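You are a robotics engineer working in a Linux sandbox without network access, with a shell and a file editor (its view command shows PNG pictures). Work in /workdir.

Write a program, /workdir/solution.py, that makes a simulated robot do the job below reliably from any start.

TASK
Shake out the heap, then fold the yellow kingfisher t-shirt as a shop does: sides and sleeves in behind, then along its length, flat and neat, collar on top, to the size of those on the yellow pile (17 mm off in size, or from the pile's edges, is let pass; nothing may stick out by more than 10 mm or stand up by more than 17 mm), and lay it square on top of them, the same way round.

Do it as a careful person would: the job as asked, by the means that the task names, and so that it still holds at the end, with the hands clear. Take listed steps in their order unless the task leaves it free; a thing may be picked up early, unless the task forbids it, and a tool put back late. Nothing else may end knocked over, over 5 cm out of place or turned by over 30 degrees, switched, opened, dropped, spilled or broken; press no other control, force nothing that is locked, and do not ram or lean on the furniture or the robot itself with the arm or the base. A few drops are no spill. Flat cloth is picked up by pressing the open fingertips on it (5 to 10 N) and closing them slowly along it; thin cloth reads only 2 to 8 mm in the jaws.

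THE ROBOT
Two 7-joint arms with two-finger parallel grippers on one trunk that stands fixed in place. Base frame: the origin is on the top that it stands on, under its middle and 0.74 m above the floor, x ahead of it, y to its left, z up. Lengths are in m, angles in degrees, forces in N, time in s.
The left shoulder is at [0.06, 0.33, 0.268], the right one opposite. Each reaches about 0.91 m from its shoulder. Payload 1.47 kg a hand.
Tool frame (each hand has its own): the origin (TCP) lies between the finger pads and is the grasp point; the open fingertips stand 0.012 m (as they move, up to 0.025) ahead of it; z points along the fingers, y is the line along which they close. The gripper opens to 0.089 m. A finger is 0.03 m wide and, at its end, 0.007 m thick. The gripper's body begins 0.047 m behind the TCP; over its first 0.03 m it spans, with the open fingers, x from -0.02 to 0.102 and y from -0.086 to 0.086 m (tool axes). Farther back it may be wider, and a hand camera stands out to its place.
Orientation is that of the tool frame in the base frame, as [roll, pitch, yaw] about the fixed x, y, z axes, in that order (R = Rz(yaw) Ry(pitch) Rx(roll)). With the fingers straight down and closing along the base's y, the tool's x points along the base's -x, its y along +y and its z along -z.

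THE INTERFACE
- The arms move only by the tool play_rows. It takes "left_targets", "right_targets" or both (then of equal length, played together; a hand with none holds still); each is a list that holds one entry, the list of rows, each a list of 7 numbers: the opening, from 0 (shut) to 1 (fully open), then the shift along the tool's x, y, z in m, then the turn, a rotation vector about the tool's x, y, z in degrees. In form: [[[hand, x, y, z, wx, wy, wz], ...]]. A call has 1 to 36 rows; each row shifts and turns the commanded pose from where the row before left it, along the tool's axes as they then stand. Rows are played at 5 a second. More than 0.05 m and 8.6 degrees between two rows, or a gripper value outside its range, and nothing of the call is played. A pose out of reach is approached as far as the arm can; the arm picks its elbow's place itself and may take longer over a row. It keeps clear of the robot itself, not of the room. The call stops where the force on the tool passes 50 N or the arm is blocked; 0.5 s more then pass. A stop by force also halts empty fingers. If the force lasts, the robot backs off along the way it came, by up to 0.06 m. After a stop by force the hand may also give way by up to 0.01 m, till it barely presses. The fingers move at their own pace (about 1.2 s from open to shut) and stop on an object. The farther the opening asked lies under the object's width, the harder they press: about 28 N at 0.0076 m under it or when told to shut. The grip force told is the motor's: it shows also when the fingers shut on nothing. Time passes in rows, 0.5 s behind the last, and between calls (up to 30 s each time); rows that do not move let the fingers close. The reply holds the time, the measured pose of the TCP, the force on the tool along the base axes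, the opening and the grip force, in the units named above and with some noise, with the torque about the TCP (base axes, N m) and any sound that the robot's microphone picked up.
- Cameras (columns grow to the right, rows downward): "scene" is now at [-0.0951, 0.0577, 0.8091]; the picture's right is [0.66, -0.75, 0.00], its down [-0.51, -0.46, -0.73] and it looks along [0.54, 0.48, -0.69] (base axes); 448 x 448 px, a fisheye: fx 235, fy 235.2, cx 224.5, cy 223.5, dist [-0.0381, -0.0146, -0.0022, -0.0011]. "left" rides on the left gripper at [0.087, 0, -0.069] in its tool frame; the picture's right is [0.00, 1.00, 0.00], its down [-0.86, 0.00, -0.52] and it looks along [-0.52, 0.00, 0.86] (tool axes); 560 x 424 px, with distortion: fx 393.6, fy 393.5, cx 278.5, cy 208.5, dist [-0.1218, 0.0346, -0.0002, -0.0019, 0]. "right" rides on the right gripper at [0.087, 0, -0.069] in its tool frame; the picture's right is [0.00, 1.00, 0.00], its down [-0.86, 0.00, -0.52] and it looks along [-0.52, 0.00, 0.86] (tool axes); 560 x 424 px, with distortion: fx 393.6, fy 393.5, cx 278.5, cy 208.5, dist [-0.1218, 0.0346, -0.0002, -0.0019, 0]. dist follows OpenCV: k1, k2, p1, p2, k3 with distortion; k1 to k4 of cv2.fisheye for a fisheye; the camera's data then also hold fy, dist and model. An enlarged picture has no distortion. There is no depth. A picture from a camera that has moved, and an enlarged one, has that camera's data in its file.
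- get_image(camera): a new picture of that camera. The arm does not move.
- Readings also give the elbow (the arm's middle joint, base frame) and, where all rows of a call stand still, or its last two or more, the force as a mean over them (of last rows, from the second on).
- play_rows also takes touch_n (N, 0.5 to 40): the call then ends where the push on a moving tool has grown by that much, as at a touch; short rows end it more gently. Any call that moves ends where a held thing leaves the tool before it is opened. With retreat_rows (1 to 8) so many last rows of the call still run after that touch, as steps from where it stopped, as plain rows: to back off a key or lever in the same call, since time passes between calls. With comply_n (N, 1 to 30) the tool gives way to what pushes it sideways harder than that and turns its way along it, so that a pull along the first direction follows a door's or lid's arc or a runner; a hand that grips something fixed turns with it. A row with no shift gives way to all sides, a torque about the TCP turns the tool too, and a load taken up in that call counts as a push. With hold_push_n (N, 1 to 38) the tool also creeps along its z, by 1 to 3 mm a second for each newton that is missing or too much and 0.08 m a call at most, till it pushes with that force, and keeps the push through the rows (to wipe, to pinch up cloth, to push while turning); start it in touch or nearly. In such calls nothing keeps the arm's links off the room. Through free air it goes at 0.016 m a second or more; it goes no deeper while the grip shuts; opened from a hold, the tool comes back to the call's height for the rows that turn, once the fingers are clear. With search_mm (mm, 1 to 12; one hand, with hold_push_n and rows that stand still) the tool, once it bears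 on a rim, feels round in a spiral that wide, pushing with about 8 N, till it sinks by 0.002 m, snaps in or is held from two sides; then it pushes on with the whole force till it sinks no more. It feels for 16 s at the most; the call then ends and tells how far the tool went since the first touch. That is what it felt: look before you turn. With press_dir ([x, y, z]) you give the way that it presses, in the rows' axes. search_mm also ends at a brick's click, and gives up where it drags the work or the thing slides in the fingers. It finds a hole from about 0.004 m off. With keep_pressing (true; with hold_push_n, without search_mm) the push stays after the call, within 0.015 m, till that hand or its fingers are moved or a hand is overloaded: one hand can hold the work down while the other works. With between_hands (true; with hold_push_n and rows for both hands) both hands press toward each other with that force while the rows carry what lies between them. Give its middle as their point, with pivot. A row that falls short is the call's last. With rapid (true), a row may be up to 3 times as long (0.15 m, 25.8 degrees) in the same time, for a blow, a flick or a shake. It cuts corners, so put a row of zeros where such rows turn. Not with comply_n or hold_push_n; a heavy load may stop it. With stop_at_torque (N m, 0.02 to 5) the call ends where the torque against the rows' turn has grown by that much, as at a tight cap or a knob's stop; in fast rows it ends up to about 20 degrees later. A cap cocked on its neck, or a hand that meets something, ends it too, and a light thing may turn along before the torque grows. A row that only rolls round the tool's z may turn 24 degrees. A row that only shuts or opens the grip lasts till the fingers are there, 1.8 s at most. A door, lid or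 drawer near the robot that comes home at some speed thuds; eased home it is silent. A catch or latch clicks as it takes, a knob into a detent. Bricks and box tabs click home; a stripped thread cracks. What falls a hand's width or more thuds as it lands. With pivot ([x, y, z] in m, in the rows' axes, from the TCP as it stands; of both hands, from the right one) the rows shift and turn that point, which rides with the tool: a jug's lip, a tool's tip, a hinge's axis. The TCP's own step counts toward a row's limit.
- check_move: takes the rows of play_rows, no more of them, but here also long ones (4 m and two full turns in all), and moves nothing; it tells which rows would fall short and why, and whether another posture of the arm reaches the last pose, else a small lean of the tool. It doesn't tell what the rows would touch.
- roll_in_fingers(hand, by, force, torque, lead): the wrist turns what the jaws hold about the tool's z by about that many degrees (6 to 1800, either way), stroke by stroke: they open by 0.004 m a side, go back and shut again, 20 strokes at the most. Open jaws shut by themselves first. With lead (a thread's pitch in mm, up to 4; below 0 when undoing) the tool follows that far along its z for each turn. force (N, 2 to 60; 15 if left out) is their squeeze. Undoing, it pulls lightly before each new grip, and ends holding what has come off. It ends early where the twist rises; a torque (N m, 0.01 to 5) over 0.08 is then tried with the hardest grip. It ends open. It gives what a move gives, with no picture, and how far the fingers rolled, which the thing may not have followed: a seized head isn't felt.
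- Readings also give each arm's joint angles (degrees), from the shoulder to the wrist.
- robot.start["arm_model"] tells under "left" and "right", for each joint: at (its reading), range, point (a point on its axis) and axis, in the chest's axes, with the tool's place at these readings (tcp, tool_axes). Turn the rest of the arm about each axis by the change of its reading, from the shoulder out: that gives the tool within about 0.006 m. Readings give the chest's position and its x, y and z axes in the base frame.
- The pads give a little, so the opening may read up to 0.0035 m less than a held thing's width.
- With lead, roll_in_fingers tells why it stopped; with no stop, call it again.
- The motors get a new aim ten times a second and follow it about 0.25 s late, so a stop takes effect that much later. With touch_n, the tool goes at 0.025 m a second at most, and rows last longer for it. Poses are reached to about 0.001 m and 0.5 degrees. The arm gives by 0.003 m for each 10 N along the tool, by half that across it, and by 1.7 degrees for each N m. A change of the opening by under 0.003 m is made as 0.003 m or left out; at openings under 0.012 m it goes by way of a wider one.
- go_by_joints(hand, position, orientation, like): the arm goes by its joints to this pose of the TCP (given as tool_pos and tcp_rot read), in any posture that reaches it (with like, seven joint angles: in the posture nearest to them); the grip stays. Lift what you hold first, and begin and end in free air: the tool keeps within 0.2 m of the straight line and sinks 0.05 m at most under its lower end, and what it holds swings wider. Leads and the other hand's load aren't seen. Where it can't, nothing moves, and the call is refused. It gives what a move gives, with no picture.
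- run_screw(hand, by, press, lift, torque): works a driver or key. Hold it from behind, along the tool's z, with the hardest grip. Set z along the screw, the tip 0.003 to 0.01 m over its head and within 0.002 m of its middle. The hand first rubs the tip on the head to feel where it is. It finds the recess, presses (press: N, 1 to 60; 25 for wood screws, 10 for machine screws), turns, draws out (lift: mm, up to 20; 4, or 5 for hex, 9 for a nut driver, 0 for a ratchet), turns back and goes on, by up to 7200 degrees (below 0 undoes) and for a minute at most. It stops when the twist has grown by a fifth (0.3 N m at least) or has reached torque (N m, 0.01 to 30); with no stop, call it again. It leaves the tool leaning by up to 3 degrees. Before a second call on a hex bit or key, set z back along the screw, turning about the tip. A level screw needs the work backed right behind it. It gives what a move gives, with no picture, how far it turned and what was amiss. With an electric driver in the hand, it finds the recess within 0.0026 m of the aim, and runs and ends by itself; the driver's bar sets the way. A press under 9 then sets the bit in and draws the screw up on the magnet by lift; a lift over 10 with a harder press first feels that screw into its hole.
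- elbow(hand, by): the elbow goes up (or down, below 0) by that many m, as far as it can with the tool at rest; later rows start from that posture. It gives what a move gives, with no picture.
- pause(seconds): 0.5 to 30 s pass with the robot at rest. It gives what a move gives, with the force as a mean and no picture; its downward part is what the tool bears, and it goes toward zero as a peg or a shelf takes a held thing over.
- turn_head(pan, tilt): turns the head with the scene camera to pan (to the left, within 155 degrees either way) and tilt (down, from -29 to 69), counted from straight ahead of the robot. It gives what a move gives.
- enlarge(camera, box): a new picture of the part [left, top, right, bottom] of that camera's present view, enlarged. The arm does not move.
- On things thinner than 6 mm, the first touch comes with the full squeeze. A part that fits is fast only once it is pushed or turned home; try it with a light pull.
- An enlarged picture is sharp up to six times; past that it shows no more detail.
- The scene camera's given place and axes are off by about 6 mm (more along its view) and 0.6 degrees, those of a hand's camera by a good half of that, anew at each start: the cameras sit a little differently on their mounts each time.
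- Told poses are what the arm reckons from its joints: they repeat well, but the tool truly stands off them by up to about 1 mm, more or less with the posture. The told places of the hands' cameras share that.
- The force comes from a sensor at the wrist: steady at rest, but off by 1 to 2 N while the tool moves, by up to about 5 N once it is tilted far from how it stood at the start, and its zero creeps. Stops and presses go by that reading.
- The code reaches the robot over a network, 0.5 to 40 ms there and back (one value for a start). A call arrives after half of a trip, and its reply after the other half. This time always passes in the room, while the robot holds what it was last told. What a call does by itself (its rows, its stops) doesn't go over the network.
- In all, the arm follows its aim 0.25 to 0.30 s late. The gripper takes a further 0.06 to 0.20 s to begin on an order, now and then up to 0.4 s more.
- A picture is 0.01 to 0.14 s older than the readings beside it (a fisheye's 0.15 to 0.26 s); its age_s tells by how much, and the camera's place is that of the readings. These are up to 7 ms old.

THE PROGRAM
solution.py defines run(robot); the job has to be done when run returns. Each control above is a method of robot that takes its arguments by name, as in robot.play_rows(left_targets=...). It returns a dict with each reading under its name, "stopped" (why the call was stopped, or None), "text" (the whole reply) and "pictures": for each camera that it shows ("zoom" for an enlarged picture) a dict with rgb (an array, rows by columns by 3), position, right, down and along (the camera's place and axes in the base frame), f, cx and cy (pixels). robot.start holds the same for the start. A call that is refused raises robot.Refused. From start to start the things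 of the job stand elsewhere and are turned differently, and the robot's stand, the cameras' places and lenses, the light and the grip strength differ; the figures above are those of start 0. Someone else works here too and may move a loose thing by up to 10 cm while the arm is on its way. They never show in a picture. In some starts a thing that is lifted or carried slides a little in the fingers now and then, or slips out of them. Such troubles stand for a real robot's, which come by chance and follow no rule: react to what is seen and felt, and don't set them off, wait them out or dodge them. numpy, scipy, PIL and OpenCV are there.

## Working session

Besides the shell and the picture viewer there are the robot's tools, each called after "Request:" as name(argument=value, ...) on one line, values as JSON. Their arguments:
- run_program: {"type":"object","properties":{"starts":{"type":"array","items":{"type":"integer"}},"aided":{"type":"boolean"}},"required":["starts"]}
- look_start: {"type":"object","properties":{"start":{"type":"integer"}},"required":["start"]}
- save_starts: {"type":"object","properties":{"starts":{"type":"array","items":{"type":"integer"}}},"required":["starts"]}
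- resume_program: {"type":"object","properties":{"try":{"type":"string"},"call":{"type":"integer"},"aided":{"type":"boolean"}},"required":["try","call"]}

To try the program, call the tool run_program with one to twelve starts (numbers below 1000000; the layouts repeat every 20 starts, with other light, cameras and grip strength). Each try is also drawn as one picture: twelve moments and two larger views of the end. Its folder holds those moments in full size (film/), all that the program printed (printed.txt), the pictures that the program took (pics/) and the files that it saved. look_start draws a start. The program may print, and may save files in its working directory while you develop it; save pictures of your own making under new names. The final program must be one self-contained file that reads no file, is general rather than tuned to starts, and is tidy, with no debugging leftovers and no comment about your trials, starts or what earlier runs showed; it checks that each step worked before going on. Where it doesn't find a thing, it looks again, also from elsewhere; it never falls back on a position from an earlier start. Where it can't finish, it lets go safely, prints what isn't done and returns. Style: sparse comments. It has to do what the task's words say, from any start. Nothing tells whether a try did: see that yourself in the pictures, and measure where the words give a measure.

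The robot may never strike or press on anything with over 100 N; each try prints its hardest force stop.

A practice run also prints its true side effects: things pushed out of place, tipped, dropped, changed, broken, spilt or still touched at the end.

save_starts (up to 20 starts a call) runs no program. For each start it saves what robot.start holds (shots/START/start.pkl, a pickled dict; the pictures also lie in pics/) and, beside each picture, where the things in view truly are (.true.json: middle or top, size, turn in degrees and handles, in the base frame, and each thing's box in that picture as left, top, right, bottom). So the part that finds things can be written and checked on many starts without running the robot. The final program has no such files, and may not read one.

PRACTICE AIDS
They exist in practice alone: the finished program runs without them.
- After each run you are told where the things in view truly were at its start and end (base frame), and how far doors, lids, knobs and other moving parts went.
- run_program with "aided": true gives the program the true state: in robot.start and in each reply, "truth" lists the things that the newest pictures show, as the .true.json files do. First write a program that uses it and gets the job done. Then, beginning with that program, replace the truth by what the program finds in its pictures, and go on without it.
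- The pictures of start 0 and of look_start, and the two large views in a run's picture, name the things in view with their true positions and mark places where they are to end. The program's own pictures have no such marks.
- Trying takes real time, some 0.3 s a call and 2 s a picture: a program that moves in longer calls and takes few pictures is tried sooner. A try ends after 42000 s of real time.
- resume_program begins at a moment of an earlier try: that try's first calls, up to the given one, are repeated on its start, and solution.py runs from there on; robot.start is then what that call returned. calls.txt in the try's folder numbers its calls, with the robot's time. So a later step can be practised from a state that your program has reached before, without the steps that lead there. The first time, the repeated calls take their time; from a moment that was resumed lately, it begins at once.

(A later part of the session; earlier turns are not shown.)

```bash
cd /workdir && cat dev/job.py
```

```text
def tip_pose(xy, z, yaw, lean=(0, 0), gap=0.0):
    """The pose that has the fingertips at this place."""
    return np.r_[np.r_[xy, z] - TIP * frame(yaw, *lean)[:, 2], yaw, lean, gap / FULL]


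def view_pose(xy, yaw):
    """The pose that has the hand's camera straight above this place."""
    lean = -20 * unit(yaw)
    return np.r_[np.r_[xy, 0.47] - frame(yaw, *lean) @ EYE, yaw, lean, 1.0]


def abreast(stations, twist):
    """Poses for hands side by side. A station: x, y, z, heading from right to left, half the span, lean ahead."""
    stations = np.array(stations, float)
    steps = [np.linspace(a, b, 2 + int(abs(b[3] - a[3]) // 25))[1:] for a, b in zip(stations, stations[1:])]
    return {h: np.array([P((x, y) + SIDE[h] * half * unit(across), z, across + 90 + SIDE[h] * twist, lean * unit(across - 90), 0)
                         for x, y, z, across, half, lean in np.vstack([stations[:1], *steps])]) for h in HANDS}


def shoulder_pose(h, tip, axis, hang, slopes):
    """A hand at a shoulder of the folded shirt, which lies along the axis (hang 0) or hangs (hang 1).

    slopes: the angles between the fingers and the cloth while it lies and while it hangs.
    """
    s = SIDE[h]
    slope = np.interp(hang**0.85, (0, 1), slopes)
    r = rz(axis) @ about([0, 1, 0], 85 * hang) @ frame(90 * s - s * SKEW, *unit(-s * SKEW) * (90 - slope))
    lean = lean_of(r)
    return tip_pose(tip[:2], tip[2], nearest(yaw_of(r, lean), 180 + axis - s * (90 + SKEW * (1 - hang))), lean)


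def drawn_off(pose, away):
    """Poses in which the fingers open and wipe the cloth's edge flat as they leave along this heading."""
    steps = ((0.005, 0.001, 0.12), (0.01, 0.002, 0.24), (0.015, 0.003, 0.34), (0.022, 0.004, 0.34),
             (0.03, 0.009, 0.34), (0.035, 0.04, 0.34), (0.035, 0.08, 0.34))
    upright = -max(pose[4], 0)
    return [pose + np.r_[unit(away) * d, z, 0, upright * np.interp(z, (0.009, 0.08), (0, 1)), 0, grip] for d, z, grip in steps]


class Pile(collections.namedtuple("Pile", "frame length width top")):
    def clearance(self, points):
        """How far the points lie to the right of the pile's board."""
        return -self.frame.of(points)[..., 1] - self.width / 2 - BOARD_RIM

    def has_moved(self, cam):
        rim = np.array([self.frame.at(u * self.length, v * self.width) for u, v in ((-0.4, -0.5), (0.5, -0.5), (0.5, 0.5), (-0.4, 0.5))])
        share = bare_share(cam, filled(rim, -0.006) & ~filled(rim, -0.022), self.top); log("wood", cam.name, round(share, 3))
        return share > 0.22


class Folder(Bot):
    pile = cam = outline = trail = lower_half = None
    shakes = doubted = missed = 0
    stacked = False

    def look_down(self, xy, yaws=(90, 270, 180)):
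        h = "left" if xy[1] > -0.05 else "right"
        poses = [view_pose(xy, yaw) for yaw in yaws]
        pose = max(poses, key=lambda p: min(self.plan({h: [p, p]}, (0,))[1], 0.03))
        self.park([OTHER[h]])
        self.stage({h: [pose, pose]}, (0,))
        return self.look(h)

    def tune_cameras(self):
        self.take(self.robot.turn_head(pan=0, tilt=62))
        self.park()
        self.head = self.look("scene")
        cams = [self.zoom([(x, y + d, 0) for x in (0.1, 0.55) for d in (-0.2, 0.2)]) for y in (0.15, -0.15)]
        for xy, yaw in (((0.38, -0.2), 90), ((0.42, -0.14), 270), ((0.33, 0.1), 270), ((0.36, 0.08), 90)):
            cams.append(self.look_down(xy, [yaw]))
        self.fix = calibrate(cams)

    def find_pile(self):
        def piles(cam, z):
            return [hull(o) for o in blobs(cloth_mask(cam, z), 0.01) if on_board(cam, o, z)]

        places = ([self.pile.frame.origin] if self.pile else []) + LOOKOUTS
        for xy in places:
            top = self.look_down(xy)
            found = piles(top, 0.05)
            if found and np.linalg.norm(found[0].mean(0) - xy) > 0.03:
                top = self.look_down(found[0].mean(0))
                found = piles(top, 0.05)
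            if found:
                z = height_of(top, self.look_down(found[0].mean(0) - (0, 0.12)), found[0], 0.05)
                self.pile = Pile(*folded_shirt(top, hull(top.on_plane(top.project(raised(found[0], 0.05)), z)[:, :2]), z), z)
                log("pile", self.pile.frame.origin.round(4), round(self.pile.frame.angle, 1), np.round(self.pile[1:], 4))
                return
        raise Upset("the yellow pile was not found")

    def loose_cloth(self, cam, z):
        """The camera's plan of yellow cloth other than the pile."""
        f, length, width, top = self.pile
        box = [(*f.at(u * length, v * width), h) for u in (-0.58, 0.58) for v in (-0.58, 0.58) for h in (0, top + 0.05 * self.stacked)]
        return cloth_mask(cam, z) & ~filled(hull(cam.on_plane(cam.project(box), z)[:, :2]))

    def survey(self, z=0.005):
        """Finds the shirt's outline, taking its rim to lie at height z."""
        self.park()
        self.cam = self.look("scene")
        if self.pile.has_moved(self.cam):
            self.find_pile()
            self.park()
        found = blobs(self.loose_cloth(self.cam, z))
        if found:
            self.cam = self.zoom(raised(found[0], z))
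            found = blobs(self.loose_cloth(self.cam, z))
        for xy in LOOKOUTS[::-1]:
            if not found:
                self.cam = self.look_down(xy)
                found = blobs(self.loose_cloth(self.cam, z))
        if not found:
            raise Upset("the shirt was not found")
        self.outline = found[0]
        show(self, "survey")
        return self.outline

    def has_moved(self):
        """Whether cloth shows outside the outline, unless a second survey has borne that outline out."""
        cam = self.zoom(raised(np.vstack([self.outline - 0.06, self.outline + 0.06]), 0))
        near = filled(self.outline, 0.12) & ~filled(self.outline, 0.015)
        if np.linalg.norm(self.outline.mean(0) - self.doubted) < 0.005 or not blobs(self.loose_cloth(cam, 0.005) & near, 0.0005):
            return False
        self.doubted = self.outline.mean(0)
        return True

    def pinch(self, spots, then, tilts=THIN, flips=(0, 180)):
        """Takes the cloth by its edge: the inner finger holds it down while the outer one comes along the table.

        spots: hand -> the inner finger's place, the heading into the cloth and the opening. The tilts, open and
        shut, keep the outer finger on the table while the inner one rides on the cloth. The postures are chosen
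        to suit the poses in `then`; gives the half turns of the wrists that these need.
        """
        thick = tilts in (HEAPED, FOLDED, DEEPER)
        # Cloth wedges under the tips as they meet, a tilted finger digs in, and near its base an arm hardly gives.
        stiff = {h: np.linalg.norm(spots[h][0] - SHOULDER[h]) < 0.31 for h in spots}
        rise = {h: 0.003 if thick else 0.0012 * stiff[h] for h in spots}
        give = {h: (-0.0004, 0.003) if thick else (-0.0008 if stiff[h] else -0.004, 0.012) for h in spots}
        middle = np.mean([spot[0] for spot in spots.values()], 0)

        def pose(h, shut=0.0, up=0.0, deeper=0.0):
            at, inward, jaw = spots[h]
            n, gap, tilt = unit(inward), (jaw + deeper) * (1 - shut), np.interp(shut, (0, 0.75), tilts)
            z = up - 0.0014 + (gap / 2 + 0.007) * math.radians(tilt) + np.interp(shut, (0.4, 0.8), (0, rise[h]))
            return tip_pose(at + n * (deeper - gap / 2), z, yaw[h], n * tilt, gap)

        def start(h):
            out = pose(h)[:2] - middle
            x, y = middle + out * max(1, 0.12 / np.linalg.norm(out))
            return P((x, y) if x > 0.22 else (0.22, np.clip(y, -0.12, 0.12)), 0.15, yaw[h], (0, 0), 0.4)

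        yaw = {h: nearest(spots[h][1] + 90, then[h][0][3], 180) for h in spots}
        turns = self.stage({h: [start(h), pose(h, up=0.05), pose(h), pose(h, 1), *then[h]] for h in spots}, flips)
        yaw = {h: yaw[h] + turns[h] for h in spots}
        self.go({h: [pose(h, up=0.06), pose(h, up=0.035)] for h in spots})
        if self.has_moved():
            raise Hitch("the shirt was moved")
        rest = {h: self.force(h)[2] for h in spots}
        todo = list(spots)
        for deeper in (0, 0.005, 0.011):
            self.go({h: [pose(h, 0, up, deeper) for up in (0.03, 0.016, 0.008, 0)] for h in todo}); show(self, "pressed")
            if not thick and any(self.force(h)[2] - rest[h] > 21 for h in todo):
                raise Upset("something hard lies under the fingers")
            ease = {h: np.clip((self.force(h)[2] - rest[h] - 7) / 2500, *give[h]) for h in todo}
            for h in todo: dbg_look(self, h)
            try:
                self.play({h: [pose(h, t, ease[h], deeper) for t in np.r_[np.arange(7) / 8, 1, 1]] for h in todo})
            except Stopped:
                left = {h: 1 - self.opening(h) / (spots[h][2] + deeper) for h in todo}
                self.play({h: [pose(h, t, ease[h] + 0.002, deeper) for t in (left[h], (left[h] + 1) / 2, 1, 1)] for h in todo})
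            for _ in range(2):
                dragging = [h for h in todo if self.last[h + "_grasp_force"] < (10 if self.opening(h) > 0.0035 else 3)]
                if dragging:
                    show(self, "still closing")
                    self.play({h: [self.aim[h] + 0.0012 * UP] * 3 for h in dragging})
            show(self, "shut", True)
            todo = [h for h in todo if self.opening(h) < 0.001]
            if not todo:
                self.trail = {h: [] for h in spots}
                return turns
            log("MISS", todo)
            self.go({h: self.pose(h) + 0.03 * UP for h in todo})
        raise Hitch("the fingers did not catch the cloth")

    def holds(self, h):
        return self.grip[h] < 0.05 and self.opening(h) > 0.0004

    def carry(self, goals, turns, step=0.04, **opts):
        paths = self.route({h: np.array(g) + YAW * turns[h] for h, g in goals.items()}, step)
        try:
            self.play(paths, **opts)
        finally:
            reached = np.argmin(sum(np.linalg.norm(np.array(p)[:, :3] - self.pos(h), axis=1) for h, p in paths.items()))
            self.trail = {h: self.trail[h] + p[:reached + 1] for h, p in paths.items()}
        if not all(self.holds(h) for h in goals):
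            raise Hitch("the cloth slipped out of the fingers")

    def release(self, away):
        self.trail = None
        try:
            self.go({h: drawn_off(self.aim[h], a) for h, a in away.items()})
        except Stopped:
            self.drop()

    def let_go(self):
        """Takes what the hands still hold back the way it came, and leaves it on the table."""
        with contextlib.suppress(Upset, self.robot.Refused):
            if self.trail and self.trail["left"] and any(self.holds(h) for h in HANDS):
                self.go({h: poses[::-1] for h, poses in self.trail.items()})
        with contextlib.suppress(Upset, self.robot.Refused):
            self.drop()

    def rise(self):
        """Takes the low hands up and away from the trunk."""
        low = {h: self.pose(h) for h in HANDS if self.pos(h)[2] < 0.15}
        if low:
            self.go({h: [P(z=max(p[2], 0.1)), P((max(p[0], 0.26 + 0.3 * abs(p[1])), p[1]), 0.18, lean=(0, 0))] for h, p in low.items()})

    def drop(self):
        self.trail = None
        self.go({h: P(grip=0.36) for h in HANDS}, wait=2)
        self.rise()

    def shake_out(self, hem, kept):
        """Lifts the shirt by two ends, shakes it and lays it print up; gives where the end to take again lies."""
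        above = self.look_down(self.outline.mean(0))
        self.park()
        outline = (blobs(filled(self.outline, 0.005) & cloth_mask(above, 0.008)) or [self.outline])[0]
        ends = far_ends(outline, self.pile.clearance, hem, kept)
        tilts = HEAPED if self.shakes and filled(outline).sum() * CELL**2 < 0.055 else THIN
        spots = {h: (p + 0.02 * unit(a), a, 0.033) for h, (p, a) in zip(HANDS, ends)}
        left, right = (spots[h][0] for h in HANDS)
        half, y = max(np.linalg.norm(left - right) / 2, 0.1), -0.025

        def at(x, z, lean=0):
            return x, y, z, 90, half, lean

        lift = [(*(left + right) / 2, 0.12, nearest(heading(left - right), 75), half, 0), at(0.42, 0.5)]
        turns = self.pinch(spots, abreast(lift + [(x, y, z, 90, 0.235, lean) for x, z, lean in (OUTWARD[0], *INWARD[1:])], 0), tilts)
        self.carry(abreast(lift, 0), turns, 0.048)
        slack = self.force("right")[1] - self.force("left")[1]
        while half < 0.26 and self.force("right")[1] - self.force("left")[1] < slack + 1.8:
            half += 0.015
            self.carry(abreast([at(0.42, 0.5)], 0), turns)
        show(self, "stretched %.3f" % half)
        half -= 0.012
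        self.carry(abreast([at(0.42, z) for z in (0.5, 0.38, 0.5, 0.5, 0.38, 0.5, 0.5)], 0), turns, 0.13, rapid=True)
        sheet = np.array([(0.42, y + v, z) for v in (-0.1, 0.1) for z in (0.3, 0.44)])
        share = print_share(self.zoom(sheet + (0, 0, 0.03)), sheet, tail=True); log("cuff print share", share)
        lay = OUTWARD if share > 0.002 else [(min(x + 0.07 * (self.shakes > 0), 0.58), z, lean) for x, z, lean in INWARD]
        self.carry(abreast([at(*station) for station in lay], 0), turns); show(self, "cuffs laid")
        newer = "right" if kept is None else max(HANDS, key=lambda h: np.linalg.norm(spots[h][0] - kept))
        kept = self.pos(newer)[:2]
        self.drop()
        self.shakes += 1
        return kept if self.shakes > 1 else None

    def lay_by_hem(self, f, hem_half, across):
        """Hangs the shirt by its hem and lays it face down. If the other side faces the trunk, it is laid
        sideways instead, so that the hands can change corners; then the answer is False."""
        uv = f.of(self.outline)
        uv = uv[(uv[:, 0] < 0.06) & (np.abs(uv[:, 1]) < hem_half + 0.03)]
        across = nearest(f.angle + 90, across, 180)
        spots = {}
        for h in HANDS:
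            s = SIDE[h] * round(unit(across) @ f.V)
            v = edge_at(uv, s, 0.025) - s * 0.012
            spots[h] = (f.at(edge_at(uv[:, ::-1], -1, v - s * 0.006) + 0.019, v), f.angle, JAW + 0.002)
        left, right = (spots[h][0] for h in HANDS)
        span = np.linalg.norm(left - right) / 2
        half = min(span + 0.008, HEM_HALF - 0.01)
        lift = [(*(left + right) / 2, 0.08, across, span, 0), (0.45, MIDDLE_Y, 0.5, 90, half, 10)]
        # The left cuff needs room for a finger between itself and the board.
        shy = np.clip(0.05 - self.pile.clearance((0.435, MIDDLE_Y + 0.254)), 0, 0.06); log("shy", shy)
        bed = Frame((0.135, MIDDLE_Y - 0.3 * shy), -math.degrees(0.7 * shy / 0.333))
        down = [(*bed.at(u, 0), z, bed.angle + 90, half, lean) for u, z, lean in ((0.425, 0.45, 20), (0.215, 0.24, 0), (0, 0.03, -35))]
        aside = [(0.358, y, z, 0, half, lean) for y, z, lean in ASIDE]
        turns = self.pinch(spots, abreast(lift + down + lift[1:] + (aside if abs(across - 90) < 60 else []), 90))
        self.carry(abreast(lift, 90), turns)
< truncated lines 282-336 >
... self.stage({h: [tip_pose(ps[0], z + 0.12, angle[h] + 180, lean)] + [tip_pose(p, z, angle[h] + 180, lean) for p in ps]
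                        for h, ps in places.items()})
        with contextlib.suppress(Stopped):
            self.go({h: [tip_pose(p, t, nearest(angle[h], self.pose(h)[3], 180), lean, 0.014)
                         for p in ps for t in (clear, clear - 0.001, z + 0.011, z, z, clear)] for h, ps in places.items()}, 0.045)
        self.go({h: P(z=z + 0.15) for h in places}); show(self, "patted")

    def fold_side(self, s):
        """Folds the right (-1) and then the left (1) side over, with its sleeve."""
        f, width, length = body_of(self.survey(), 0.22)
        uv = f.of(self.outline)
        # The folds spread when they are pressed flat, most where the sleeves lie.
        wanted = self.pile.width - NARROWER
        if s < 0:
            hem_v, top_v = -wanted / 2
        elif abs(width - HEM_HALF - wanted[0] / 2) > 0.025:
            raise Upset("the right side did not stay folded")
        else:
            hem_v, top_v = wanted + (edge_at(uv, -1, 0.03, 0.02), edge_at(uv, -1, 0.37, 0.03))
        line = Frame(f.at(0.03, hem_v), heading(f.at(0.37, top_v) - f.at(0.03, hem_v)))
        log("side", s, f.origin.round(4), round(f.angle, 1), round(width, 4), round(length, 4), "line", line.at(0, 0).round(4), line.at(0.34, 0).round(4))
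        v = edge_at(uv, s, 0.025) - s * 0.019
        hem = f.at(edge_at(uv[:, ::-1], -1, v) + 0.02, v)
        corner, inward, jaw = self.outline[np.argmax(uv @ (0.25, s))], f.angle - s * 60, JAW
        cuff = corner + 0.017 * unit(inward) + 0.013 * unit(inward - s * 90)
        if s * f.of(corner)[1] < edge_at(uv, s, 0.2) * s + 0.058:
            # The sleeve is curled under: it goes over as it lies, held by its rolled edge.
            corner, inward, jaw = f.at(length - 0.115, edge_at(uv, s, length - 0.115)), f.angle - s * 97, JAW + 0.006; log("CURLED")
            cuff = corner + 0.021 * unit(inward)
        log("clearance", self.pile.clearance(corner))
        if self.pile.clearance(corner) < 0.023:
            raise Upset("the sleeve lies too near the pile")
        near, far = HANDS[::s]
        droop = np.clip(length - 0.118 - f.of(corner)[0], 0, 0.025); log("droop", droop)
        past_base = np.interp(np.linalg.norm(hem - SHOULDER[near]), (0.165, 0.195), (30, 0)); log("past base", past_base)
        spots = {near: (cuff, inward, jaw), far: (hem, f.angle - s * (90 + past_base), JAW)}
        log("   cuff", f.of(corner).round(4), "hem", f.of(hem).round(4))

        def arc(h, lean):
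            at, inward, _ = spots[h]
            slack, ahead, end = (CUFF_SLACK - droop / 2, droop, 0.012 if s < 0 else 0.02) if h == near else (HEM_SLACK, 0, 0.012)
            r = s * line.of(at)[1] - slack
            skew = nearest(inward - line.angle + s * 90, 0)
            return [tip_pose(at + line.U * ahead * t - s * line.V * r * (1 - math.cos(math.pi * t)),
                             0.72 * r * math.sin(math.pi * t) + end * min(1, 2 * t) + 0.002,
                             nearest(inward + 90, 180, 180) - 2 * skew * t, s * line.V * lean * t) for t in np.arange(1, 13) / 12]

        options = [{near: arc(near, a), far: arc(far, b)} for a, b in ((25, 12), (25, 0), (12, 0), (0, 0))]
        paths = max(options, key=lambda paths: min(self.plan(paths)[1], 0.015))
        self.carry(paths, self.pinch(spots, paths), 0.048); show(self, "folded")
        self.release({h: 2 * line.angle - spots[h][1] + 180 for h in HANDS})
        self.go({near: P(lean=(0, 0)), far: P((0.25, -0.2 * s), 0.2, lean=(0, 0))})
        self.pat({near: [line.at(length - u, -s * v) for u, v in SLEEVE_PATS]}, {near: line.angle}, 0.005 + 0.001 * s, 0.045, staged=True)

    def fold_up(self):
        """Draws the shirt out by its shoulders, folds them back onto the hem and creases the fold."""
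        f, width, length = body_of(self.survey(0.003), 0.4)
        uv = f.of(self.outline)
        log("strip", f.origin.round(4), round(f.angle, 1), round(width, 4), round(length, 4), [(u, round(edge_at(uv, 1, u), 4), round(edge_at(uv, -1, u), 4)) for u in (0.02, 0.1, 0.2, 0.3, 0.35, 0.4)])
        if abs(width - self.pile.width + 0.003) > 0.015 or np.ptp(uv[:, 1]) > self.pile.width + 0.024 or length < 0.41:
            raise Upset("the sides are not folded to the pile's width")
        beyond, out = 0.031, 0.265 - f.origin[0]
        held = {h: edge_at(uv, s, length - 0.06) - s * 0.02 for h, s in SIDE.items()}
        lines = {h: min(edge_at(uv[:, ::-1], 1, v) - 0.025, length - 0.034) for h, v in held.items()}; log("lines", {h: round(length - u, 4) for h, u in lines.items()})

        def poses(g, h, stations):
            return [tip_pose(g.at(u, held[h]), z, f.angle + 180 + 90 * SIDE[h], lean * g.U) for u, z, lean in stations]

        def over(g, h, line):
            end = length - beyond - line
            return poses(g, h, ((line - 0.03, 0.075, 0), (line - 0.1, 0.09, 5), (line - 0.25, 0.095, 10),
                                (end + 0.035, 0.1, 15), (end + 0.012, 0.06, 18), (end + 0.003, 0.035, 20), (end, 0.02, 20)))

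        draw = {h: poses(f, h, ((u + 0.01, 0.02, -3), (u + out, 0.04, 0))) for h, u in lines.items()}
        g = Frame(f.at(out, 0), f.angle)
        back = {h: over(g, h, lines[h]) for h in HANDS}
        turns = self.pinch({h: (f.at(lines[h], v), f.angle + 180, 0.04) for h, v in held.items()},
                           {h: draw[h] + back[h] + drawn_off(back[h][-1], f.angle + 180)[3:4] for h in HANDS}, LAYERED)
        self.carry(draw, turns); show(self, "drawn")
        found = blobs(self.loose_cloth(self.zoom([(*g.at(u, v), 0) for u in (-0.06, 0.3) for v in (-0.14, 0.14)]), 0.005))
        if not found or abs(g.of(found[0])[:, 0].min()) > 0.04:
            raise Upset("the shirt did not follow when it was drawn out")
        # The shirt swings toward the hand with the deeper bite; that hand has to stop short by as much.
        g = body_of(found[0], 0.2)[0]
        line, ahead = np.mean(list(lines.values())), g.U @ (self.pos("left") - self.pos("right"))[:2] / 2
        log("hem now", g.origin, g.angle, ahead)
        self.carry({h: over(g, h, line + s * ahead) for h, s in SIDE.items()}, turns); show(self, "collar folded")
        for h in HANDS: dbg_look(self, h)
        self.release(dict.fromkeys(HANDS, g.angle + 180))
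        self.rise()
        hem = g.origin
        g, _, length = body_of(self.survey(0.012), 0.17); log("before crease", g.origin, g.angle, length)
        self.lower_half, self.missed = length - g.of(hem)[0], 0
        self.pat({"right": [g.at(length - 0.012, v) for v in (0.016, -0.016, 0.048, -0.048, 0.078, -0.078)]},
                 {"right": g.angle}, 0.006, 0.045)

    def tuck_in(self):
        """Pushes back what pokes out of the folded shirt's sides; gives the shirt's axes and length."""
        for allowed in (0.0045, 0.0045, 0.0045, 0.009):
            outline = self.survey(0.01)
            self.look_down(self.outline.mean(0)); self.park()  #DBG
            f, length, width = folded_shirt(self.cam, hull(outline), 0.01)
            log("package", f.origin.round(4), round(f.angle, 1), round(width, 4), round(length, 4))
            if max(abs(length - self.pile.length - 0.004), abs(width - self.pile.width)) > 0.02 or abs(f.angle) > 45:
                raise Upset("the shirt is not folded like those on the pile")
            out, u, v, h = max((*bulge(f.of(outline), s), h) for h, s in SIDE.items()); log("bulge", round(out, 4), round(u, 3), round(v, 4), h)
            if out < allowed:
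                return f, length
            push = ((out + 0.02, 0.12), (out + 0.02, 0.015), (out + 0.02, 0.004), (0.009, 0.004), (0.001, 0.007), (0.001, 0.007),
                    (0.02, 0.007), (0.02, 0.12))
            poses = np.array([tip_pose(f.at(u, v + SIDE[h] * off), z, f.angle + 180) for off, z in push])
            self.go({h: poses + YAW * self.stage({h: poses})[h]}); show(self, "tucked")
        raise Upset("something sticks out of the folded shirt")

    def stack(self):
        """Takes all layers beside the collar and lays the shirt on the pile."""
        self.find_pile()
        f, length = self.tuck_in()
        bite, tilts = (0.046, DEEPER) if self.missed else (0.036, FOLDED)
        hang = np.clip(self.lower_half, length - 0.023, length - 0.007) - bite; log("hem behind tips", length - self.lower_half, "line", length - hang)
        half, top = self.pile.width / 2 - 0.023, self.pile.top + 0.007
        spots = {h: (f.at(length / 2 - hang, s * half), f.angle - SKEW * s, bite + 0.011) for h, s in SIDE.items()}

        def lay(h, g, z, slopes, past=0.0):
            """The fold touches down a little past its place and is drawn back to it."""
            poses = [shoulder_pose(h, (*g.at(length / 2 + past, SIDE[h] * half), top + hang + 0.035), g.angle, 1, slopes)]
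            for t in np.arange(13) / 12:
                back, up = np.abs(unit(90 - 90 * t)) ** 1.2
                tip = (*g.at(length / 2 + past * (1 - t) - hang * back, SIDE[h] * half), z + 0.007 + (hang - 0.012) * up)
                poses.append(shoulder_pose(h, tip, g.angle, 1 - t, slopes))
            return poses

        def onto_pile(twist):
            """Makes up for the shirt's slewing as it lands, which grows with the twist that it hangs in."""
            turn = np.clip(0.28 * twist, -5, 3)
            g = Frame(self.pile.frame.at(0, -0.0011 * turn), self.pile.frame.angle - SLEW - turn)
            return g, {"left": lay("left", g, top, (110, 0), 0.006),
                       "right": lay("right", g, top, (78, np.interp(g.angle, (-12, 7), (-8, -28))), 0.004)}

        def away(g):
            return {h: g.angle + 180 - SKEW * s for h, s in SIDE.items()}

        here = {h: lay(h, f, 0, (80, 0)) for h in HANDS}
        lift = {h: here[h][-2::-2] for h in HANDS}
        pile, down = onto_pile(0)
        # The hands work so close together that both cameras have to face outward.
        turns = self.pinch(spots, {h: lift[h] + down[h][1::3] + drawn_off(down[h][-1], away(pile)[h])[4:] for h in HANDS}, tilts, (180,))
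        for h in HANDS: dbg_look(self, h)
        self.carry({h: lift[h][:2] for h in HANDS}, turns); show(self, "raised")
        under = [cloth_share(self.look(h), [(*f.at(length / 2 - hang + u, s * v), 0.003) for u in (-0.02, 0.01) for v in (0.05, 0.08)])
                 for h, s in SIDE.items()]; log("under", under)
        if max(under) > 0.25:
            self.missed += 1
            self.carry({h: here[h][-3:] for h in HANDS}, turns)
            self.release(away(f))
            raise (Hitch if self.missed < 3 else Upset)("the fingers did not catch the lower half")
        self.carry({h: lift[h][2:] for h in HANDS}, turns); show(self, "lifted")
        sheet = [(*f.at(length / 2, v), z) for v in (-0.12, 0.12) for z in (0.07, 0.32)]
        cam = self.zoom(sheet + [(*f.at(-length / 2, v), 0) for v in (-0.13, 0.13)])
        hanging = blobs(self.loose_cloth(cam, 0.1))
        if not hanging or blobs(self.loose_cloth(cam, 0) & ~filled(hull(cam.on_plane(cam.project(sheet))[:, :2]), 0.01), 0.001):
            raise Upset("the fingers did not catch all layers")
        pile, down = onto_pile(math.degrees(edge_line(f.of(hanging[0])[:, ::-1], -1, -0.06, 0.06)[0])); log("lay turned by", pile.angle - self.pile.frame.angle)
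        self.carry({h: down[h][:1] * 3 for h in HANDS}, turns, 0.03)
        if self.pile.has_moved(self.zoom([(*pile.at(u, v), z) for u in (-0.15, 0.15) for v in (-0.13, 0.13) for z in (0, 0.15)])):
            raise Hitch("the pile was moved")
        self.carry(down, turns, 0.03); show(self, "laid", True)
        for h in HANDS: dbg_look(self, h)
        self.stacked = True
        self.release(away(pile)); show(self, "released", True)

    def smooth(self):
        """Pats the shirt flat on the pile, as deep as a first press shows that it gives."""
        pile, z = self.pile.frame, self.pile.top + 0.026
        self.go({"left": P(pile.at(0.03, 0.1), 0.25, lean=(0, 0)), "right": P((0.4, 0.05), 0.25, lean=(0, 0))})
        end_views(self)  #DBG
        self.park(["right"])
        poses = [tip_pose(pile.at(0.03, 0), z + up, pile.angle + 180, gap=0.014) for up in (0.12, 0.04)]
        turn = self.stage({"left": poses})["left"]
        self.go({"left": poses[1] + YAW * turn})
        rest = self.force("left")[2]
        while self.force("left")[2] < rest + 4 and z > self.pile.top + 0.006:
            z -= 0.002
            self.go({"left": tip_pose(pile.at(0.03, 0), z, pile.angle + 180 + turn, gap=0.014)}); show(self, "felt %.3f" % z)
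        self.go({"left": poses[1] + YAW * turn})
        rows = ((0.092, (0, 0.035, -0.035, 0.07, -0.07), 0), (0.055, (0.07, 0.025, -0.025, -0.07), 0),
                (0.018, (-0.07, -0.025, 0.025, 0.07), 0), (-0.02, (0.07, 0.025, -0.025, -0.07), -5),
                (-0.057, (-0.07, -0.035, 0.035, 0.07), -12), (-0.088, (0.07, 0.042, -0.042, -0.07), -15))
        for u, vs, lean in rows:
            places = {"left": [pile.at(u, v) for v in vs]}
            self.pat(places, {"left": pile.angle}, z + 0.002 - lean * 0.0002, z + 0.04, (lean, 0), staged=lean == 0)

    def faults(self):
        """What keeps the shirt from lying square on the pile, as seen from above."""
        f, length, width, top = self.pile
        cam = self.look_down(f.origin)
        self.park()
        found = [o for o in blobs(cloth_mask(cam, top + 0.02), 0.01) if np.linalg.norm(o.mean(0) - f.origin) < 0.1]
        if not found or blobs(self.loose_cloth(self.look("scene"), 0.005)):
            return ["the shirt does not lie on the pile"]
        uv = f.of(found[0])
        over = np.r_[uv.max(0), -uv.min(0)] - np.array([length, width] * 2) / 2; log("over", over.round(4), print_share(cam, raised(found[0], top + 0.02)))
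        return ["the shirt is not square with the pile's edges"] * int(np.abs(over).max() > 0.017)

    def fold_and_stack(self):
        """After a hitch that left the shirt as it was, that step is done again; after other upsets, all of them."""
        steps = [self.spread, self.press_sleeves, lambda: self.fold_side(-1), lambda: self.fold_side(1), self.fold_up, self.stack]
        step = upsets = 0
        step = self.first  #DBG
        while not self.stacked:
            if step > self.final: return  #DBG
            dump(self, "before %s clock %.1f" % (NAMES[step], self.last["clock"]))  #DBG
            try:
                steps[step]()
                step, self.shunned = step + 1, []
            except (Upset, self.robot.Refused) as why:
                log("UPSET in", NAMES[step], why); show(self, "upset", True); dbg_look(self, "scene")
                upsets += 1
                if upsets > RETRIES:
                    raise
                before = self.outline
                self.let_go()
                if not (isinstance(why, Hitch) and step and same_shape(before, self.survey())):
                    step = 0
```

```bash
cd /workdir && cat tmp/t67.py; echo ------; sed -n 1,60p tmp/ev.py; echo -----; ls tmp/*.py | tail -20; ls runs | tail -40; grep -n "def cloth_share" -A12 dev/see.py; grep -n "FOLDED\b.*=\|DEEPER.*=" dev/*.py | head
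```

```text
import sys; sys.path.insert(0,'/workdir/tmp')
from ev import *
ims=[]
for run in sys.argv[1:]:
    run=run.replace('runs/','').strip('/')
    fs=pics(run)
    i=[i+1 for i in range(len(fs)-1) if fs[i].endswith('scene.png') and fs[i+1].endswith('zoom.png')][-1]
    c=cam(run,fs[i]); P=pile(run)
    o=[o for o in m.blobs(m.cloth_mask(c,0.01)) if np.linalg.norm(o.mean(0)-P.origin)>0.2][0]
    f,L,W=m.folded_shirt(c,m.hull(o),0.01)
    o=[o for o in m.blobs(m.cloth_mask(c,0.002)) if np.linalg.norm(o.mean(0)-P.origin)>0.2][0]
    k=fs.index([s for s in fs[i+1:] if s.endswith('zoom.png')][1]); out=''
    u,v=np.meshgrid(np.arange(-0.04,-0.135,-0.0005),np.arange(0.11,-0.11,-0.0005),indexing='ij')
    pts=np.dstack([f.origin+u[...,None]*f.U+v[...,None]*f.V,np.full(u.shape,0.002)])
    im=np.ascontiguousarray(cv2.remap(c.rgb,c.project(pts).astype(np.float32),None,cv2.INTER_LINEAR)[:,:,::-1])
    for p,s in ((fs[k-2],1),(fs[k-1],-1)):
        h=m.Cam(pic(p),name(p),0.005); tip=h.pos+(np.array([0,0,m.TIP])-m.EYE)@m.EYE_AXES.T@h.R
        tu,tv=f.of(tip[:2]); hang=(L/2-tu)/0.959; line=L/2-hang
        hem=m.edge_at(f.of(o)[:,::-1],-1,s*0.076,0.008)
        under=m.cloth_share(cam(run,p,0.005),[(*f.at(line + u, s * v), 0.003) for u in (-0.02, 0.01) for v in (0.05, 0.08)]) if hasattr(m,'cloth_share') else -1
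        out+=' | line-from-tips %2.0f edge bite %2.0f v %3.0f'%(1000*(line+L/2),1000*(line-hem),1000*tv)
        for d in (0,-0.047):
            n=m.unit(-18*s); q=np.array([line,tv])+d*n; t=m.unit(90-18*s)*0.015
            cv2.line(im,*[(int(220-a[1]*2000),int((-0.04-a[0])*2000)) for a in (q-t,q+t)],(0,0,255),1)
    print(run,'L %.0f W %.0f'%(1000*L,1000*W),out)
    cv2.putText(im,run,(140,18),0,0.6,(0,0,0),2); ims.append(im)
mont.mont(ims,'/workdir/tmp/m.jpg',4,440,190)
------
import sys,os,glob,json,pickle,cv2,numpy as np,types; sys.path.insert(0,'/workdir/dev')
import mont
from mock import pic
m=types.ModuleType('x'); exec(open('/workdir/tmp/final_043.py').read(),m.__dict__)
PILES=((0.368, 0.393, -4.0),(0.341, 0.427, 6.0),(0.366, 0.402, 5.0),(0.34, 0.417, 14.0),(0.34, 0.399, -6.0),(0.339, 0.43, 5.0),(0.358, 0.394, -4.0),(0.362, 0.412, 0.0),(0.351, 0.397, -3.0),(0.334, 0.427, 6.0),(0.334, 0.391, -6.0),(0.334, 0.404, -1.0),(0.358, 0.388, -2.0),(0.338, 0.424, 4.0),(0.337, 0.412, -9.0),(0.354, 0.395, 5.0),(0.35, 0.413, -7.0),(0.337, 0.408, 1.0),(0.335, 0.392, 7.0),(0.339, 0.413, 1.0))
def num(s): return int(os.path.basename(s).split('_')[0])
def pics(run): return sorted(glob.glob('/workdir/runs/%s/pics/*.png'%run),key=num)
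def name(f): n=f[:-4].split('_')[-1]; return {'zoom':'scene'}.get(n,n)
def fixes(run):
    c='/workdir/runs/%s/fix.pkl'%run
    if not os.path.exists(c):
        fs=[f for f in pics(run) if num(f)>0]; i=[k for k,f in enumerate(fs) if f.endswith('zoom.png')][0]
        pickle.dump(m.calibrate([m.Cam(pic(f),name(f),0.0887) for f in fs[i:i+6]]),open(c,'wb'))
    return pickle.load(open(c,'rb'))
def cam(run,f,op=0.0887):
    if isinstance(f,int): f=[g for g in pics(run) if num(g)==f][0]
    return m.Cam(pic(f),name(f),op).corrected(fixes(run)[name(f)])
def pile(run):
    p=PILES[int(run.split('start')[1])%20]; return m.Frame(p[:2],p[2])
def plan(c,z,box=(40,620,200,800)):
    rgb,_=m.plan_view(c,c.rgb,z); return np.ascontiguousarray(rgb[box[0]:box[1],box[2]:box[3],::-1].astype(np.uint8)[::-1,::-1])
if __name__=='__main__':
    ims=[]
    for run in sys.argv[1:]:
        run=run.replace('runs/','').strip('/'); f=pile(run)
        tops=[s for s in pics(run) if s.endswith('left.png') and json.load(open(s[:-3]+'json'))['along'][2]<-0.97 and abs(json.load(open(s[:-3]+'json'))['position'][1]-f.origin[1])<0.03]
        z=0.068; c=cam(run,tops[-1])
        o=[o for o in m.blobs(m.cloth_mask(c,z),0.01) if np.linalg.norm(o.mean(0)-f.origin)<0.1][0]
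        uv=f.of(o); w=[round(1000*(m.edge_at(uv,1,u)-m.edge_at(uv,-1,u))) for u in (-0.075,-0.04,0,0.04,0.09)]
        print(run,'pic',num(tops[-1]),'u %4.0f %4.0f v %4.0f %4.0f W %3.0f L %3.0f %s'%(*(1000*np.r_[uv[:,0].min(),uv[:,0].max(),uv[:,1].min(),uv[:,1].max(),np.ptp(uv[:,1]),np.ptp(uv[:,0])]),w),open('/workdir/runs/%s/printed.txt'%run).read().strip())
        u,v=np.meshgrid(np.arange(0.15,-0.15,-0.0005),np.arange(0.14,-0.14,-0.0005),indexing='ij')
        pts=np.dstack([f.origin+u[...,None]*f.U+v[...,None]*f.V,np.full(u.shape,z)])
        im=np.ascontiguousarray(cv2.remap(c.rgb,c.project(pts).astype(np.float32),None,cv2.INTER_LINEAR)[:,:,::-1])
        cv2.rectangle(im,(280-189,300-229),(280+189,300+229),(0,0,255),1); cv2.putText(im,run,(4,24),0,0.8,(0,0,0),2)
        ims.append(im)
    mont.mont(ims,'/workdir/tmp/m.jpg',3 if len(ims)<=6 else 4,448,480)
-----
tmp/t51.py
tmp/t52.py
tmp/t53.py
tmp/t54.py
tmp/t55.py
tmp/t56.py
tmp/t57.py
tmp/t58.py
tmp/t6.py
tmp/t60.py
tmp/t61.py
tmp/t62.py
tmp/t63.py
tmp/t64.py
tmp/t65.py
tmp/t66.py
tmp/t67.py
tmp/t7.py
tmp/t8.py
tmp/t9.py
043_start503
043_start508
043_start510
043_start514
043_start517
044_start517
045_start601
045_start604
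045_start608
045_start609
045_start614
045_start617
046_start0
046_start614
047_start0
047_start614
048_start622
048_start625
048_start626
048_start628
048_start632
048_start634
048_start637
048_start639
049_start720
049_start721
049_start723
049_start724
049_start727
049_start734
050_start723
051_start723
053_start723
054_start723
055_start829
055_start830
055_start831
055_start833
055_start835
055_start836
113:def cloth_share(cam, points):
114-    return share_of(yellowness(cv2.GaussianBlur(cam.rgb, (0, 0), 1.5)) > 0.4, cam, points)
115-
116-
117-def blobs(mask, least=0.004):
118-    """Outlines of the mask's parts in m, the largest first."""
119-    mask = cv2.morphologyEx(mask.astype(np.uint8), cv2.MORPH_OPEN, np.ones((3, 3), np.uint8))
120-    mask = cv2.morphologyEx(mask, cv2.MORPH_CLOSE, cv2.getStructuringElement(cv2.MORPH_ELLIPSE, (9, 9)))
121-    found = cv2.findContours(mask, cv2.RETR_EXTERNAL, cv2.CHAIN_APPROX_NONE)[0]
122-    found = sorted((c for c in found if cv2.contourArea(c) * CELL**2 > least), key=cv2.contourArea, reverse=True)
123-    return [c[:, 0, ::-1] * CELL + CORNER for c in found]
124-
125-
dev/base.py:31:THIN, LAYERED, HEAPED, FOLDED, DEEPER = (3, 3), (4, 10), (8, 12), (10, 12), (7.5, 12)
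```

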